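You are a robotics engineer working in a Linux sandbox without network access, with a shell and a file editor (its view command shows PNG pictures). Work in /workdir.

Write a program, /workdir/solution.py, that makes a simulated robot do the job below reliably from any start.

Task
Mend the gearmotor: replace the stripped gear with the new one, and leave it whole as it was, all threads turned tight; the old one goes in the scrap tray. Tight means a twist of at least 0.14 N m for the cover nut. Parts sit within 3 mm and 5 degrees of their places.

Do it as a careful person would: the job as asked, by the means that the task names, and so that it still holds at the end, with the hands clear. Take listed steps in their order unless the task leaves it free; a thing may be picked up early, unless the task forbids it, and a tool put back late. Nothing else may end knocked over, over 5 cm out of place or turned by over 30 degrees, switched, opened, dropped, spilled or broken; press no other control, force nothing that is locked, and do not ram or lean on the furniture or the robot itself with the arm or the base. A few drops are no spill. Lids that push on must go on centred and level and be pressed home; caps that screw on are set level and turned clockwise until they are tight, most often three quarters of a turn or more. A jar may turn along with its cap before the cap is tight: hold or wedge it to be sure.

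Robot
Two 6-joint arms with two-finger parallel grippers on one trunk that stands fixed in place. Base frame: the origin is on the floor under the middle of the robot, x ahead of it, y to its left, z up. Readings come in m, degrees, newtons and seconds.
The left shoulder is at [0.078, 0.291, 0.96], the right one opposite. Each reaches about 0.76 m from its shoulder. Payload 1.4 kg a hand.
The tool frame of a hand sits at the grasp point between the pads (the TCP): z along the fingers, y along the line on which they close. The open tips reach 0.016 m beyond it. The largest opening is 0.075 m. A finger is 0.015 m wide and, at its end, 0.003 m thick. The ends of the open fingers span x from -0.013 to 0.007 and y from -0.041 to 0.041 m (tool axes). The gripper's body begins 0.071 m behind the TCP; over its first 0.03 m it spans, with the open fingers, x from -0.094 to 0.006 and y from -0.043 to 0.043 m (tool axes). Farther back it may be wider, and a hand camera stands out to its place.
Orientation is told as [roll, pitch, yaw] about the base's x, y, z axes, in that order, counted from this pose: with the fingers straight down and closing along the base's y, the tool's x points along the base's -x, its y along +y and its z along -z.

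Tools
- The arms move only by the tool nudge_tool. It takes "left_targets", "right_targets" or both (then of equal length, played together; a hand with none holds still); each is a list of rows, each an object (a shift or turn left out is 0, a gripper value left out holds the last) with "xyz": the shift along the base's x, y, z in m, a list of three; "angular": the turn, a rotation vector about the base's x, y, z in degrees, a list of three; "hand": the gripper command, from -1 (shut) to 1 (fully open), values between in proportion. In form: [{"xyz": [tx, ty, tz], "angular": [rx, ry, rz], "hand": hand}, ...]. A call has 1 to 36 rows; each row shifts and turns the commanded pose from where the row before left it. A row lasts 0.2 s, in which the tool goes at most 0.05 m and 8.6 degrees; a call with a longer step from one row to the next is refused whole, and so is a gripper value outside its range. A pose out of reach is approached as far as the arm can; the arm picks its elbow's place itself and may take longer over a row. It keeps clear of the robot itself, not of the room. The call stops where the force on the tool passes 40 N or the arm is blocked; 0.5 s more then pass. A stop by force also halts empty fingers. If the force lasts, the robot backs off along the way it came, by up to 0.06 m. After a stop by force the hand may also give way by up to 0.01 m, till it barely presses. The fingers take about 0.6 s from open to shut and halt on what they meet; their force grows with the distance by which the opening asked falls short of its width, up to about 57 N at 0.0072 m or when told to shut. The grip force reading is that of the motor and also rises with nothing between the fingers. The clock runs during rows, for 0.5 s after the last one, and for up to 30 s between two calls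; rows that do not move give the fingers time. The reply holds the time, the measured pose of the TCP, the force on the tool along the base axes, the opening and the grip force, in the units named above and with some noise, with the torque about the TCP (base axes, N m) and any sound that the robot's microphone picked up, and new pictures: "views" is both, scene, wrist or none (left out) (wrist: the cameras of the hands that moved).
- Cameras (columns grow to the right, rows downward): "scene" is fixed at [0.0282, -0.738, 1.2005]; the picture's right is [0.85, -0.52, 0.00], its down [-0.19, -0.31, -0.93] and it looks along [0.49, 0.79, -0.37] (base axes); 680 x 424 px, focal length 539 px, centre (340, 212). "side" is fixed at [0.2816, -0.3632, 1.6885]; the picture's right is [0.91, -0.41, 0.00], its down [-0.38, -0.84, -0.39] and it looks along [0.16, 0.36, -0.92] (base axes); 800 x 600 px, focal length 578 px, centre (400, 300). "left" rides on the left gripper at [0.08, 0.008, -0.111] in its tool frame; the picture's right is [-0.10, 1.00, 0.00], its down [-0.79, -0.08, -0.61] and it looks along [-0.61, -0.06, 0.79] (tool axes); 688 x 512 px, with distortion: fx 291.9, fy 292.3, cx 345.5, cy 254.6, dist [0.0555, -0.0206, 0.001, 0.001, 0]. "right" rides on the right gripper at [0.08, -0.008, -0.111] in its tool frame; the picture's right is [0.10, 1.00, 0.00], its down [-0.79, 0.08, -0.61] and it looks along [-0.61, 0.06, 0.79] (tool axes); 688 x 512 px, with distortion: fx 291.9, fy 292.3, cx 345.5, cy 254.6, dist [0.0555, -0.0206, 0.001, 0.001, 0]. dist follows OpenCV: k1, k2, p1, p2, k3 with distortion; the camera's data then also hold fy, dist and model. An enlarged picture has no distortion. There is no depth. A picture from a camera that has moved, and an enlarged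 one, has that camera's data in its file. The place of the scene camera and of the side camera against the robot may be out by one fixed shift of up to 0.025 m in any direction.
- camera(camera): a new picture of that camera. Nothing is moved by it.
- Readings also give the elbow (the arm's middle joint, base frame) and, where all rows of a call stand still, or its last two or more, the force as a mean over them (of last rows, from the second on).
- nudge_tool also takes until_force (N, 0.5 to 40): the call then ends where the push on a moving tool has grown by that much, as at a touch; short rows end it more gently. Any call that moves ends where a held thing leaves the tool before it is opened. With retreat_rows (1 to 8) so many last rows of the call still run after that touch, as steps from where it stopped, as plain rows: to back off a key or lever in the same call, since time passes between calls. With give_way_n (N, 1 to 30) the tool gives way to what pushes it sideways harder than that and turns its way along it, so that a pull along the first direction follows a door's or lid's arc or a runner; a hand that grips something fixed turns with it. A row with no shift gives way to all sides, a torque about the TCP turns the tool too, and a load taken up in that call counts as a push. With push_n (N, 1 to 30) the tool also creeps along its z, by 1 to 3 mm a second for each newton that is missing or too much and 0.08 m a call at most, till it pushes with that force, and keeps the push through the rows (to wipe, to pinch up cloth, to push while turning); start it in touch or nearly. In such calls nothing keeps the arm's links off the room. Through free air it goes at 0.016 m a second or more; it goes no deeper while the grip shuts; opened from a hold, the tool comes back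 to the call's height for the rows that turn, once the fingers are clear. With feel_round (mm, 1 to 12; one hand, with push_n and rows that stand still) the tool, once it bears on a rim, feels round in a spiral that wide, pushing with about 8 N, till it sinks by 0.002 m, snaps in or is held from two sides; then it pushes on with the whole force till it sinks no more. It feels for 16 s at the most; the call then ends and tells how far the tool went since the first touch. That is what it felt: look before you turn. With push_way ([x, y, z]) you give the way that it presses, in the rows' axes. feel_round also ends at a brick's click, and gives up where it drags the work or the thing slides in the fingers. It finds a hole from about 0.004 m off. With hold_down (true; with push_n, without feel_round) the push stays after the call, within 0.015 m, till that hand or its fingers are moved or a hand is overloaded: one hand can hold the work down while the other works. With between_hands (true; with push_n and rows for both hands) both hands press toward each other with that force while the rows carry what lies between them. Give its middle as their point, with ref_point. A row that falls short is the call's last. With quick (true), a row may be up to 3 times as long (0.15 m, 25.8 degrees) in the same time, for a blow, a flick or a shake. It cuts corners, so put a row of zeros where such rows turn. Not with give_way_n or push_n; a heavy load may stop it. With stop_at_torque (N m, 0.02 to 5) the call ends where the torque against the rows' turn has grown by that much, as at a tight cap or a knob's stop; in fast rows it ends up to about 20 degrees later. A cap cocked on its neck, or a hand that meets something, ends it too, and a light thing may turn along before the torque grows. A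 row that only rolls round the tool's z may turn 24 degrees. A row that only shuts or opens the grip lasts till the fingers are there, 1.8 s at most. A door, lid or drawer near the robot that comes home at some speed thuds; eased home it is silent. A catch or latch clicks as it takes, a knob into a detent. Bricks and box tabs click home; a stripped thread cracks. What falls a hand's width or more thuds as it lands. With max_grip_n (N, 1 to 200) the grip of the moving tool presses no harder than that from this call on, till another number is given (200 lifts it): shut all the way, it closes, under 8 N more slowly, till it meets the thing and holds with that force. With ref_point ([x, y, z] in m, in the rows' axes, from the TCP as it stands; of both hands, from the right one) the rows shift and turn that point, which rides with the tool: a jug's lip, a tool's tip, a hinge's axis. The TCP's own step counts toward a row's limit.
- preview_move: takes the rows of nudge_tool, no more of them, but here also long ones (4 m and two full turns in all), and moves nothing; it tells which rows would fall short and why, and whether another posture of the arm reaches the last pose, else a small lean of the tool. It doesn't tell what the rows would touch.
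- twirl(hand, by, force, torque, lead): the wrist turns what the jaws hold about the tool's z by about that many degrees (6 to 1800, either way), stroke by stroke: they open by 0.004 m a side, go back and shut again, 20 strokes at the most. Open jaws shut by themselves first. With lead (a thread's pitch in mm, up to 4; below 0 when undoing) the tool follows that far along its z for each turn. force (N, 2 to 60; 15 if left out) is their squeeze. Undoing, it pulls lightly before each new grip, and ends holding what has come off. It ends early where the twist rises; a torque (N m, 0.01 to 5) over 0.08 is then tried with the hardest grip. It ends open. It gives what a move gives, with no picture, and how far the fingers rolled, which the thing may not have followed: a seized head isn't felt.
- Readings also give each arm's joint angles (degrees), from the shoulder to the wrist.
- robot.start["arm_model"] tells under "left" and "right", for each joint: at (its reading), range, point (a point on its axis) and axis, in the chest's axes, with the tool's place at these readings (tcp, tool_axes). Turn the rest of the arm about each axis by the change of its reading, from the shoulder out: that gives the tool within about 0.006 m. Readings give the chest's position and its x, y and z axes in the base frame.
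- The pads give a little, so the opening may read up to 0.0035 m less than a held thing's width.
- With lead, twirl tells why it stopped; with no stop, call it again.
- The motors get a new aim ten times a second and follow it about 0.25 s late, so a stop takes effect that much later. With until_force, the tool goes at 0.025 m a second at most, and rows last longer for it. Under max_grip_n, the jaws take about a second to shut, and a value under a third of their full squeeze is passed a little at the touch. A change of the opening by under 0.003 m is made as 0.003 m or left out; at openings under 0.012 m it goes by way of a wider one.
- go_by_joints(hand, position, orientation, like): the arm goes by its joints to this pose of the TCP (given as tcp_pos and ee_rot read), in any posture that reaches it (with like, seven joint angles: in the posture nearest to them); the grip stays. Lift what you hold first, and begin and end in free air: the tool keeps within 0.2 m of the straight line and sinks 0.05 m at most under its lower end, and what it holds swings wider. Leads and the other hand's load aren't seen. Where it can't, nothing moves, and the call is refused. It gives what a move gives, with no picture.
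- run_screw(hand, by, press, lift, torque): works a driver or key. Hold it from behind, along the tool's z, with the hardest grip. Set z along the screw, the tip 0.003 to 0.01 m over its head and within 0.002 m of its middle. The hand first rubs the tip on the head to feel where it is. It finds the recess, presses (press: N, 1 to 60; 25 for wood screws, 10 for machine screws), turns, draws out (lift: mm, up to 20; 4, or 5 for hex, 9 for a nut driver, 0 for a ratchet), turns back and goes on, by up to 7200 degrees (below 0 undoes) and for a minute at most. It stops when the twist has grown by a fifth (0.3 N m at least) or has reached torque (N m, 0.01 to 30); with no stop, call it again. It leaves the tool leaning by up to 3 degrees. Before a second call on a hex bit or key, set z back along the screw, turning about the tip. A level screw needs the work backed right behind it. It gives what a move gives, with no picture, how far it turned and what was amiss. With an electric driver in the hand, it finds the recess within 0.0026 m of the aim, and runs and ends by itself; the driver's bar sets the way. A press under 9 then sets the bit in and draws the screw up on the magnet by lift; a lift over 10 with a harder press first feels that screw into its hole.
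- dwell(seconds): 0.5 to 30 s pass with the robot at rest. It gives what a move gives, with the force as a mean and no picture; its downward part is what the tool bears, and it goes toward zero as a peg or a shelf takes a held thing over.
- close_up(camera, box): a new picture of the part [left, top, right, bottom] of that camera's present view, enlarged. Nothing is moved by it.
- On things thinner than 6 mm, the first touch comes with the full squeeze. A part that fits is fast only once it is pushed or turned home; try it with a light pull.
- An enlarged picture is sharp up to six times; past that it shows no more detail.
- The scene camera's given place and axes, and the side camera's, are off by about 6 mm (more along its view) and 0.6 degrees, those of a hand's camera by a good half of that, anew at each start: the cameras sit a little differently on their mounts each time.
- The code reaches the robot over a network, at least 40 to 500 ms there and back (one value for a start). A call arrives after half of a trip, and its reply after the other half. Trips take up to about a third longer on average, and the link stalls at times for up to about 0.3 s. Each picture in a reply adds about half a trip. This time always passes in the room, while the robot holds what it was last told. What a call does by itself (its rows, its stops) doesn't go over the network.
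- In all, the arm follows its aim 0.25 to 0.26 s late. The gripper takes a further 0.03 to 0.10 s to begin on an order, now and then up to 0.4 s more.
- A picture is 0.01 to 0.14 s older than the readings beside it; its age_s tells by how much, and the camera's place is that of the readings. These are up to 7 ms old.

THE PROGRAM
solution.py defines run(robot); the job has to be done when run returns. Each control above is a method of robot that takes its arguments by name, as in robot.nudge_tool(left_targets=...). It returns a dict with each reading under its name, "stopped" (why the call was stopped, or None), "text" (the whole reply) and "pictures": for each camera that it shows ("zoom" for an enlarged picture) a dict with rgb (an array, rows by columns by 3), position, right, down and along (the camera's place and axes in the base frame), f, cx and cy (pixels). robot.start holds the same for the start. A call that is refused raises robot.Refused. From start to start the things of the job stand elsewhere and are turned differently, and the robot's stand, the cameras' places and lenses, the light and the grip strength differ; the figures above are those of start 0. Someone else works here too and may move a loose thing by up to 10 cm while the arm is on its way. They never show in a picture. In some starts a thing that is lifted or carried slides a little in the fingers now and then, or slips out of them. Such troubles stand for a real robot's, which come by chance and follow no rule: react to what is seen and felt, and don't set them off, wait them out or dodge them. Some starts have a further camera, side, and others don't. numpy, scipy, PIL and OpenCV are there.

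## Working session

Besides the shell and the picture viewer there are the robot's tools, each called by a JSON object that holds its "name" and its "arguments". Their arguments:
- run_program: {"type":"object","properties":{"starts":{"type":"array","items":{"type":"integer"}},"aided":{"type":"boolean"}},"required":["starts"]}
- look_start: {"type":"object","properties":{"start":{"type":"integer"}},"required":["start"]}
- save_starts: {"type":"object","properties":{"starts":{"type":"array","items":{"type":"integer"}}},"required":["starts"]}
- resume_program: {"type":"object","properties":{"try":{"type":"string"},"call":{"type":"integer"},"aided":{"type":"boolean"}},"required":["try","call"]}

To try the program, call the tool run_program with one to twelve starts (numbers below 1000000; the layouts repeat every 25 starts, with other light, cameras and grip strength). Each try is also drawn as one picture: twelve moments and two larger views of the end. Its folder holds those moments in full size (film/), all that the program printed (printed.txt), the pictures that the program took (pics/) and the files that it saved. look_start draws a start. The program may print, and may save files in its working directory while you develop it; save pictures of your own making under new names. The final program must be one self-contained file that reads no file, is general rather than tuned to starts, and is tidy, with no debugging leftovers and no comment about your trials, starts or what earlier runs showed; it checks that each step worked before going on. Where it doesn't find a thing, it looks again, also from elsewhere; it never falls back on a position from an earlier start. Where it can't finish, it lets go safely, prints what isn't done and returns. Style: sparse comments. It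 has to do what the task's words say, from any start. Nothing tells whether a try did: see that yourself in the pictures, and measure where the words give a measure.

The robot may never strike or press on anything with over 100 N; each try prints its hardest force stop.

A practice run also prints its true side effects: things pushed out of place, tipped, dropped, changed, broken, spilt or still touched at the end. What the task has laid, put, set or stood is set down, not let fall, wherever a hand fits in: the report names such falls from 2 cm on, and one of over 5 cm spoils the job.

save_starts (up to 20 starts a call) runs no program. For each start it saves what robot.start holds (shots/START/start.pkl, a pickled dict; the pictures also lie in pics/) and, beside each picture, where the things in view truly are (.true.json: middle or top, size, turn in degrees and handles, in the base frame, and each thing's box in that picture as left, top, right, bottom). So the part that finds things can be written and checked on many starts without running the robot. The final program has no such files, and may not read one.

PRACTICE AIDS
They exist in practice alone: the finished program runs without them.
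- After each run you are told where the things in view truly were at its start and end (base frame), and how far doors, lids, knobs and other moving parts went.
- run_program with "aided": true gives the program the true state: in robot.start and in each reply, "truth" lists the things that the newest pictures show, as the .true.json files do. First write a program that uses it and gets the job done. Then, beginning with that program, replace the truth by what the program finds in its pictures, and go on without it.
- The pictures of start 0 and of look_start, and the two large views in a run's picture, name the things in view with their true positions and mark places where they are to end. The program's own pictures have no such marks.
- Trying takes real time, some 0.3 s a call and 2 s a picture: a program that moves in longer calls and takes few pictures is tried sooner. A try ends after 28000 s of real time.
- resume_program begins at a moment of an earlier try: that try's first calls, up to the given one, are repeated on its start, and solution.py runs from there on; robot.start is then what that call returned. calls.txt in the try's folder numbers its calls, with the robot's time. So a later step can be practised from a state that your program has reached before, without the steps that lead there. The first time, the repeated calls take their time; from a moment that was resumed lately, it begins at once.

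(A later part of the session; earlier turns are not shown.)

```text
   follow: ['time: 760.4', "left joints allow a turn about the tool's z of: [130.0, -110.0]", 'stopped in row 4 (left hand): the held thing left the tool; the commanded pose is now the measured one'] q [ -5.02  22.19 112.87   8.29  98.03 -10.89] cmd [ -4.69  23.05 113.18   8.01  97.28 -10.09] [-2.53  1.18 -7.7 ]
Trouble: stopped in row 4 (left hand): the held thing left the tool; the commanded pose is now the measured one.
Traceback (most recent call last):
  File "/workdir/dev/snap/29054530/exp34.py", line 34, in run
    for b in sc.nuts: h.insist(h.fasten,b)
                      ~~~~~~~~^^^^^^^^^^^^
  File "/workdir/dev/snap/29054530/job.py", line 336, in insist
    raise Lost(f'the {part.name} could not be dealt with')
arm.Lost: the first nut could not be dealt with



............................................................................................................................................................................................................................................................................................................................................................................................................................................................................................................................................................................................................................................................................................................................................................................................................................................................................................................................................................................................................................................................................................................................................................................................................................................................................................................................................................................................................................................................................................................................................................

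start 290: the program ran to its end; ended at 848 s after 642 calls; force stops 0; side effects: none; picture: runs/047_start290/film.png
truly, at the start (base frame, m): new gear middle [0.446, 0.024, 0.747], turned 9.0 degrees; black gear middle [0.51, 0.111, 0.807], turned -90.0 degrees; blue gear middle [0.51, 0.085, 0.814], turned -90.0 degrees; gold gear middle [0.51, 0.058, 0.821], turned -90.0 degrees; output gear middle [0.51, 0.029, 0.839], turned -90.0 degrees; gear cover plate middle [0.51, 0.08, 0.841], turned -90.0 degrees; cover nut middle [0.51, 0.178, 0.845], turned -90.0 degrees; cover nut middle [0.51, -0.018, 0.845], turned -90.0 degrees; stripped gear middle [0.51, 0.137, 0.8], turned -90.0 degrees; scrap tray top [0.536, -0.174, 0.744], turned -61.0 degrees; scrap tray middle [0.536, -0.174, 0.757], turned -61.0 degrees
truly, at the end (base frame, m): new gear middle [0.446, 0.024, 0.747], turned 9.0 degrees; black gear middle [0.51, 0.111, 0.807], turned -90.0 degrees; blue gear middle [0.51, 0.085, 0.814], turned -90.0 degrees; gold gear middle [0.51, 0.058, 0.821], turned -90.0 degrees; output gear middle [0.51, 0.029, 0.839], turned -90.0 degrees; gear cover plate middle [0.511, 0.08, 0.841], turned -90.0 degrees; cover nut middle [0.51, 0.178, 0.845], turned -97.0 degrees; cover nut middle [0.51, -0.018, 0.845], turned -86.0 degrees; stripped gear middle [0.51, 0.137, 0.8], turned -90.0 degrees; scrap tray top [0.536, -0.174, 0.744], turned -61.0 degrees; scrap tray middle [0.536, -0.174, 0.757], turned -61.0 degrees; leaflet middle [0.771, 0.009, 0.873], turned -101.0 degrees
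 61.   75.  101. -111.]
   fix left True  0.86 maha 1.4 dtool [1.38 0.67 1.2 ] [ 0.04 -0.37  0.25] [-16.  47.  59.  77.  81. 112.]
   stroke left 10 -130 95
RES first nut undo idle -0.02 start -125.0 -0.25@-124.0 -0.24@-123.0 -0.17@-122.0 -0.15@-122.0 -0.08@-122.0 -0.07@-121.0 -0.26@-121.0 -0.30@-118.0 -0.26@-113.0 -0.18@-107.0 -0.20@-103.0 -0.13@-97.0 end -97.0
   choose second nut l30:0.30 l40:0.40 r20:0.00 r30:0.45 r40:0.45
   fix left True  0.86 maha 1.6 dtool [ 0.15  1.64 -2.4 ] [0.29 0.17 0.18] [-36.  35.  88.  15.  90.  -1.]
   fix left True  0.85 maha 2.7 dtool [-0.21  0.66 -1.61] [ 0.24  0.14 -0.14] [-45.  58.  41.  65. 129. -70.]
   fix left True  0.84 maha 0.8 dtool [-0.74  0.22 -1.17] [ 0.1   0.2  -0.03] [-27.  59.  39.  66.  52.  68.]
   stroke left 40 -100 30
RES second nut undo idle -0.01 start -124.0 -0.09@-124.0 -0.06@-123.0 -0.06@-123.0 -0.11@-123.0 -0.26@-122.0 -0.20@-117.0 -0.17@-112.0 -0.16@-107.0 -0.13@-102.0 -0.10@-96.0 -0.14@-92.0 -0.02@-86.0 end -86.0
DONE



.........................................................................................................................................................................................................................................................................................................................................................................................................................................................................................................................................................................................................................................................................................................................................................................................................................................................................................................................................................................................................................................................................................................................................................................................................................................................................................................................................................................................................................................................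...................................................................................................

start 291: the program ran to its end; ended at 606 s after 479 calls; force stops 0; side effects: none; picture: runs/047_start291/film.png
truly, at the start (base frame, m): new gear middle [0.472, -0.338, 0.751], turned 100.0 degrees; black gear middle [0.51, -0.211, 0.807], turned -135.0 degrees; blue gear middle [0.491, -0.23, 0.814], turned -135.0 degrees; gold gear middle [0.472, -0.249, 0.821], turned -135.0 degrees; output gear middle [0.452, -0.269, 0.839], turned -135.0 degrees; gear cover plate middle [0.488, -0.233, 0.841], turned -135.0 degrees; cover nut middle [0.557, -0.164, 0.845], turned -135.0 degrees; cover nut middle [0.419, -0.302, 0.845], turned -135.0 degrees; stripped gear middle [0.528, -0.193, 0.8], turned -135.0 degrees; scrap tray top [0.219, -0.502, 0.744], turned -135.0 degrees; scrap tray middle [0.219, -0.502, 0.757], turned -135.0 degrees
truly, at the end (base frame, m): new gear middle [0.472, -0.338, 0.751], turned 100.0 degrees; black gear middle [0.51, -0.211, 0.807], turned -135.0 degrees; blue gear middle [0.491, -0.23, 0.814], turned -135.0 degrees; gold gear middle [0.472, -0.249, 0.821], turned -135.0 degrees; output gear middle [0.452, -0.269, 0.839], turned -135.0 degrees; gear cover plate middle [0.488, -0.233, 0.841], turned -135.0 degrees; cover nut middle [0.557, -0.164, 0.846], turned -96.0 degrees; cover nut middle [0.419, -0.302, 0.845], turned -143.0 degrees; stripped gear middle [0.528, -0.193, 0.8], turned -135.0 degrees; leaflet middle [0.649, -0.478, 0.873], turned -149.0 degrees; scrap tray middle [0.219, -0.502, 0.757], turned -135.0 degrees
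0.3 ] [ 13.  58.  39.  76. 112. -82.]
   fix right True  0.87 maha 7.2 dtool [0.23 0.41 0.45] [0.5  0.08 0.13] [18. 57. 42. 74. 71. 77.]
   stroke right 20 -59 96
RES first nut undo idle -0.02 start -156.0 -0.17@-153.0 -0.17@-148.0 -0.13@-143.0 -0.16@-138.0 -0.05@-132.0 -0.03@-127.0 -0.06@-122.0 -0.03@-117.0 0.00@-112.0 -0.01@-107.0 -0.01@-102.0 -0.05@-96.0 end -96.0
   choose second nut r0:1.95 r10:1.65 r20:1.40 r30:-0.25
   fix right True  0.8 maha 0.3 dtool [-0.25  0.62  0.16] [0.13 0.06 0.02] [-0. 28. 92. 56. 90. -2.]
   fix right True  0.89 maha 1.7 dtool [-0.47  0.3   0.41] [-0.13  0.05  0.19] [   5.   16.  108.   52.   92. -109.]
   fix right True  0.73 maha 0.9 dtool [-0.61  0.54 -0.01] [0.16 0.14 0.02] [ -7.  16. 109.  52.  90. 109.]
   stroke right 0 -115 115
RES second nut undo idle -0.02 start -169.0 -0.27@-168.0 -0.34@-167.0 -0.23@-167.0 -0.16@-166.0 -0.10@-166.0 -0.12@-166.0 -0.25@-165.0 -0.30@-164.0 -0.26@-159.0 -0.23@-153.0 -0.14@-148.0 -0.14@-143.0 end -143.0
DONE



.........................................................................................................................................................................................................................................................................................................................................................................................................................................................................................................................................................................................................................................................................................................................................................................................................................................................................................................................................................................................................................................................................................................................................................................................................................................................................................................................................................................................................................................................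...................................................................................................

start 292: the program ran to its end; ended at 871 s after 663 calls; force stops 0; side effects: rw cover is still touched; rw nut1 is still touched; picture: runs/047_start292/film.png
truly, at the start (base frame, m): new gear middle [0.452, -0.302, 0.747], turned 170.0 degrees; black gear middle [0.475, -0.176, 0.807], turned -135.0 degrees; blue gear middle [0.456, -0.195, 0.814], turned -135.0 degrees; gold gear middle [0.437, -0.214, 0.821], turned -135.0 degrees; output gear middle [0.416, -0.234, 0.839], turned -135.0 degrees; gear cover plate middle [0.453, -0.198, 0.841], turned -135.0 degrees; cover nut middle [0.522, -0.129, 0.845], turned -135.0 degrees; cover nut middle [0.383, -0.267, 0.845], turned -135.0 degrees; stripped gear middle [0.493, -0.158, 0.8], turned -135.0 degrees; scrap tray top [0.184, -0.467, 0.744], turned -135.0 degrees; leaflet middle [0.544, -0.46, 0.873], turned -129.0 degrees; scrap tray middle [0.184, -0.467, 0.757], turned -135.0 degrees
truly, at the end (base frame, m): new gear middle [0.452, -0.302, 0.747], turned 170.0 degrees; black gear middle [0.475, -0.176, 0.807], turned -135.0 degrees; blue gear middle [0.456, -0.195, 0.814], turned -135.0 degrees; gold gear middle [0.437, -0.214, 0.821], turned -135.0 degrees; output gear middle [0.416, -0.234, 0.839], turned -135.0 degrees; gear cover plate middle [0.453, -0.198, 0.841], turned -135.0 degrees; cover nut middle [0.522, -0.129, 0.845], turned -177.0 degrees; cover nut middle [0.383, -0.267, 0.848], turned 4.0 degrees; stripped gear middle [0.493, -0.158, 0.8], turned -135.0 degrees; scrap tray top [0.184, -0.467, 0.744], turned -135.0 degrees; leaflet middle [0.544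, -0.46, 0.873], turned -129.0 degrees
 one'] q [  9.84  54.13  55.22  71.26 131.63 -95.09] cmd [30.19 54.59 54.78 71.36 51.04 91.23] [-12.11  22.97  -5.37]
  850.1 r rise 1.21 True [-96.33   1.59 107.4 ] w 18.1 F [-2.5 -0.1  0.4] T [ 0.01  0.09 -0.09] 
   follow: ['time: 871.2', "right joints allow a turn about the tool's z of: [110.0, -130.0]", 'stopped in row 3 (right hand): the held thing left the tool; the commanded pose is now the measured one'] q [ 22.16  25.7  107.16   8.64  83.93   7.08] cmd [ 22.3   26.42 106.89   5.81  83.59   7.32] [9.89 4.41 1.78]
Trouble: stopped in row 3 (right hand): the held thing left the tool; the commanded pose is now the measured one.
Traceback (most recent call last):
  File "/workdir/dev/snap/29054530/exp34.py", line 34, in run
    for b in sc.nuts: h.insist(h.fasten,b)
                      ~~~~~~~~^^^^^^^^^^^^
  File "/workdir/dev/snap/29054530/job.py", line 336, in insist
    raise Lost(f'the {part.name} could not be dealt with')
arm.Lost: the first nut could not be dealt with



..................................................................................................................................................................................................................................................................................................................................................................................................................................................................................................................................................................................................................................................................................................................................................................................................................................................................................................................................................................................................................................................................................................................................................................................................................................................................................................................................................................................................................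..........................................................................................................................................

start 293: the program ran to its end; ended at 909 s after 638 calls; force stops 0; side effects: none; picture: runs/047_start293/film.png
truly, at the start (base frame, m): new gear middle [0.563, 0.166, 0.753], turned -88.0 degrees; black gear middle [0.51, 0.161, 0.807], turned -90.0 degrees; blue gear middle [0.51, 0.135, 0.814], turned -90.0 degrees; gold gear middle [0.51, 0.108, 0.821], turned -90.0 degrees; output gear middle [0.51, 0.079, 0.839], turned -90.0 degrees; gear cover plate middle [0.51, 0.13, 0.841], turned -90.0 degrees; cover nut middle [0.51, 0.228, 0.845], turned -90.0 degrees; cover nut middle [0.51, 0.032, 0.845], turned -90.0 degrees; stripped gear middle [0.51, 0.187, 0.8], turned -90.0 degrees; scrap tray top [0.51, -0.25, 0.744], turned -90.0 degrees; scrap tray middle [0.51, -0.25, 0.757], turned -90.0 degrees
truly, at the end (base frame, m): new gear middle [0.563, 0.166, 0.753], turned -88.0 degrees; black gear middle [0.51, 0.161, 0.807], turned -90.0 degrees; blue gear middle [0.51, 0.135, 0.814], turned -90.0 degrees; gold gear middle [0.51, 0.108, 0.821], turned -90.0 degrees; output gear middle [0.51, 0.079, 0.839], turned -90.0 degrees; gear cover plate middle [0.511, 0.129, 0.841], turned -90.0 degrees; cover nut middle [0.51, 0.228, 0.845], turned -132.0 degrees; cover nut middle [0.51, 0.032, 0.845], turned -82.0 degrees; stripped gear middle [0.51, 0.187, 0.8], turned -90.0 degrees; scrap tray top [0.51, -0.25, 0.744], turned -90.0 degrees; leaflet middle [0.75, -0.011, 0.873], turned -96.0 degrees; scrap tray middle [0.51, -0.25, 0.757], turned -90.0 degrees
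  76.   64.   92. -111.]
   fix left True  0.81 maha 0.4 dtool [-0.28 -0.52  0.53] [-0.12  0.02  0.06] [-15.  38.  76.  63.  91. 109.]
   stroke left 0 -124 106
RES first nut undo idle 0.00 start -139.0 -0.02@-139.0 -0.25@-138.0 -0.30@-137.0 -0.23@-136.0 -0.23@-136.0 -0.09@-135.0 -0.10@-135.0 -0.11@-135.0 -0.25@-134.0 -0.32@-133.0 -0.28@-132.0 -0.15@-132.0 end -132.0
   choose second nut l20:0.60 l30:0.65 l40:0.60 r30:0.00 r40:0.20
   fix left True  0.9 maha 1.9 dtool [ 0.06  1.62 -2.27] [0.31 0.16 0.14] [-32.  36.  82.  28.  92.  -1.]
   fix left True  0.81 maha 2.7 dtool [-1.17 -0.04 -0.38] [-0.04  0.39 -0.28] [-38.  59.  37.  75. 122. -80.]
   fix left True  0.83 maha 1.6 dtool [-1.22  1.25 -1.27] [0.31 0.34 0.04] [-26.  58.  39.  74.  61.  79.]
   stroke left 30 -107 43
RES second nut undo idle -0.02 start -123.0 -0.08@-123.0 -0.03@-122.0 -0.11@-122.0 -0.20@-122.0 -0.23@-118.0 -0.21@-114.0 -0.19@-108.0 -0.18@-103.0 -0.09@-98.0 -0.05@-93.0 -0.03@-87.0 -0.09@-82.0 end -82.0
DONE



.........................................................................................................................................................................................................................................................................................................................................................................................................................................................................................................................................................................................................................................................................................................................................................................................................................................................................................................................................................................................................................................................................................................................................................................................................................................................................................................................................................................................................................................................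...................................................................................................

start 294: the program ran to its end; ended at 1186 s after 899 calls; force stops 0; side effects: rw cover is still touched; picture: runs/047_start294/film.png
truly, at the start (base frame, m): new gear middle [0.436, 0.145, 0.747], turned -44.0 degrees; black gear middle [0.51, 0.161, 0.807], turned -90.0 degrees; blue gear middle [0.51, 0.135, 0.814], turned -90.0 degrees; gold gear middle [0.51, 0.108, 0.821], turned -90.0 degrees; output gear middle [0.51, 0.079, 0.839], turned -90.0 degrees; gear cover plate middle [0.51, 0.13, 0.841], turned -90.0 degrees; cover nut middle [0.51, 0.228, 0.845], turned -90.0 degrees; cover nut middle [0.51, 0.032, 0.845], turned -90.0 degrees; stripped gear middle [0.51, 0.187, 0.8], turned -90.0 degrees; scrap tray top [0.551, -0.093, 0.744], turned -51.0 degrees; scrap tray middle [0.551, -0.093, 0.757], turned -51.0 degrees
truly, at the end (base frame, m): new gear middle [0.436, 0.145, 0.747], turned -44.0 degrees; black gear middle [0.51, 0.161, 0.807], turned -90.0 degrees; blue gear middle [0.51, 0.135, 0.814], turned -90.0 degrees; gold gear middle [0.51, 0.108, 0.821], turned -90.0 degrees; output gear middle [0.51, 0.079, 0.839], turned -90.0 degrees; gear cover plate middle [0.51, 0.13, 0.841], turned -90.0 degrees; cover nut middle [0.51, 0.228, 0.845], turned -112.0 degrees; cover nut middle [0.51, 0.032, 0.845], turned -151.0 degrees; stripped gear middle [0.51, 0.187, 0.8], turned -90.0 degrees; scrap tray top [0.551, -0.093, 0.744], turned -51.0 degrees; scrap tray middle [0.551, -0.093, 0.757], turned -51.0 degrees; leaflet middle [0.765, 0.057, 0.873], turned -89.0 degrees
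] q [-35.76  55.99  50.41  63.57 117.9  -67.52] cmd [-24.34  58.5   46.31  66.66  60.66  67.86] [ 8.23 12.85 -2.31]
 1158.1 l rise 0.10 True [ 98.34   0.3  107.2 ] w 18.6 F [-1.3  0.6 -2.2] T [-0.01 -0.03 -0.05] 
   follow: ['time: 1185.9', "left joints allow a turn about the tool's z of: [100.0, -140.0]", 'stopped in row 3 (left hand): the held thing left the tool; the commanded pose is now the measured one'] q [-27.53  42.77  75.63  38.22  79.26  18.29] cmd [-27.58  43.31  75.46  35.09  77.86  19.48] [ 9.71 -9.22  0.1 ]
Trouble: stopped in row 3 (left hand): the held thing left the tool; the commanded pose is now the measured one.
Traceback (most recent call last):
  File "/workdir/dev/snap/29054530/exp34.py", line 34, in run
    for b in sc.nuts: h.insist(h.fasten,b)
                      ~~~~~~~~^^^^^^^^^^^^
  File "/workdir/dev/snap/29054530/job.py", line 336, in insist
    raise Lost(f'the {part.name} could not be dealt with')
arm.Lost: the second nut could not be dealt with



.........................................................................................................................................................................................................................................................................................................................................................................................................................................................................................................................................................................................................................................................................................................................................................................................................................................................................................................................................................................................................................................................................................................................................................................................................................................................................................................................................................................................................................................................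...................................................................................................

start 298: the program ran to its end; ended at 1243 s after 984 calls; force stops 0; side effects: none; picture: runs/047_start298/film.png
truly, at the start (base frame, m): new gear middle [0.45, -0.101, 0.752], turned 2.0 degrees; black gear middle [0.51, 0.061, 0.807], turned -90.0 degrees; blue gear middle [0.51, 0.035, 0.814], turned -90.0 degrees; gold gear middle [0.51, 0.008, 0.821], turned -90.0 degrees; output gear middle [0.51, -0.021, 0.839], turned -90.0 degrees; gear cover plate middle [0.51, 0.03, 0.841], turned -90.0 degrees; cover nut middle [0.51, 0.128, 0.845], turned -90.0 degrees; cover nut middle [0.51, -0.068, 0.845], turned -90.0 degrees; stripped gear middle [0.51, 0.087, 0.8], turned -90.0 degrees; scrap tray top [0.51, -0.35, 0.744], turned -90.0 degrees; scrap tray middle [0.51, -0.35, 0.757], turned -90.0 degrees
truly, at the end (base frame, m): new gear middle [0.45, -0.101, 0.752], turned 2.0 degrees; black gear middle [0.51, 0.061, 0.807], turned -90.0 degrees; blue gear middle [0.51, 0.035, 0.814], turned -90.0 degrees; gold gear middle [0.51, 0.008, 0.821], turned -90.0 degrees; output gear middle [0.51, -0.021, 0.839], turned -90.0 degrees; gear cover plate middle [0.51, 0.029, 0.841], turned -90.0 degrees; cover nut middle [0.51, 0.128, 0.845], turned -123.0 degrees; cover nut middle [0.51, -0.068, 0.845], turned 156.0 degrees; stripped gear middle [0.51, 0.087, 0.8], turned -90.0 degrees; scrap tray top [0.51, -0.35, 0.744], turned -90.0 degrees; leaflet middle [0.72, -0.094, 0.873], turned -95.0 degrees; scrap tray middle [0.51, -0.35, 0.757], turned -90.0 degrees
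he measured one'] q [ 21.81  56.4   49.08  69.88 118.39 -77.78] cmd [34.36 55.55 51.18 68.25 57.3  80.23] [-5.63 14.96  1.37]
 1209.7 r rise 0.32 True [ 97.94  -0.24 106.4 ] w 18.5 F [-3.1 -0.9  0. ] T [ 0.04 -0.05 -0.24] 
   follow: ['time: 1243.0', "right joints allow a turn about the tool's z of: [70.0, -170.0]", 'stopped in row 2 (right hand): the held thing left the tool; the commanded pose is now the measured one'] q [33.29 41.83 76.68 41.86 67.16 43.57] cmd [32.87 42.65 75.62 41.13 64.98 46.  ] [11.15 -3.08  0.69]
Trouble: stopped in row 2 (right hand): the held thing left the tool; the commanded pose is now the measured one.
Traceback (most recent call last):
  File "/workdir/dev/snap/29054530/exp34.py", line 34, in run
    for b in sc.nuts: h.insist(h.fasten,b)
                      ~~~~~~~~^^^^^^^^^^^^
  File "/workdir/dev/snap/29054530/job.py", line 336, in insist
    raise Lost(f'the {part.name} could not be dealt with')
arm.Lost: the second nut could not be dealt with



.........................................................................................................................................................................................................................................................................................................................................................................................................................................................................................................................................................................................................................................................................................................................................................................................................................................................................................................................................................................................................................................................................................................................................................................................................................................................................................................................................................................................................................................................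...................................................................................................
```

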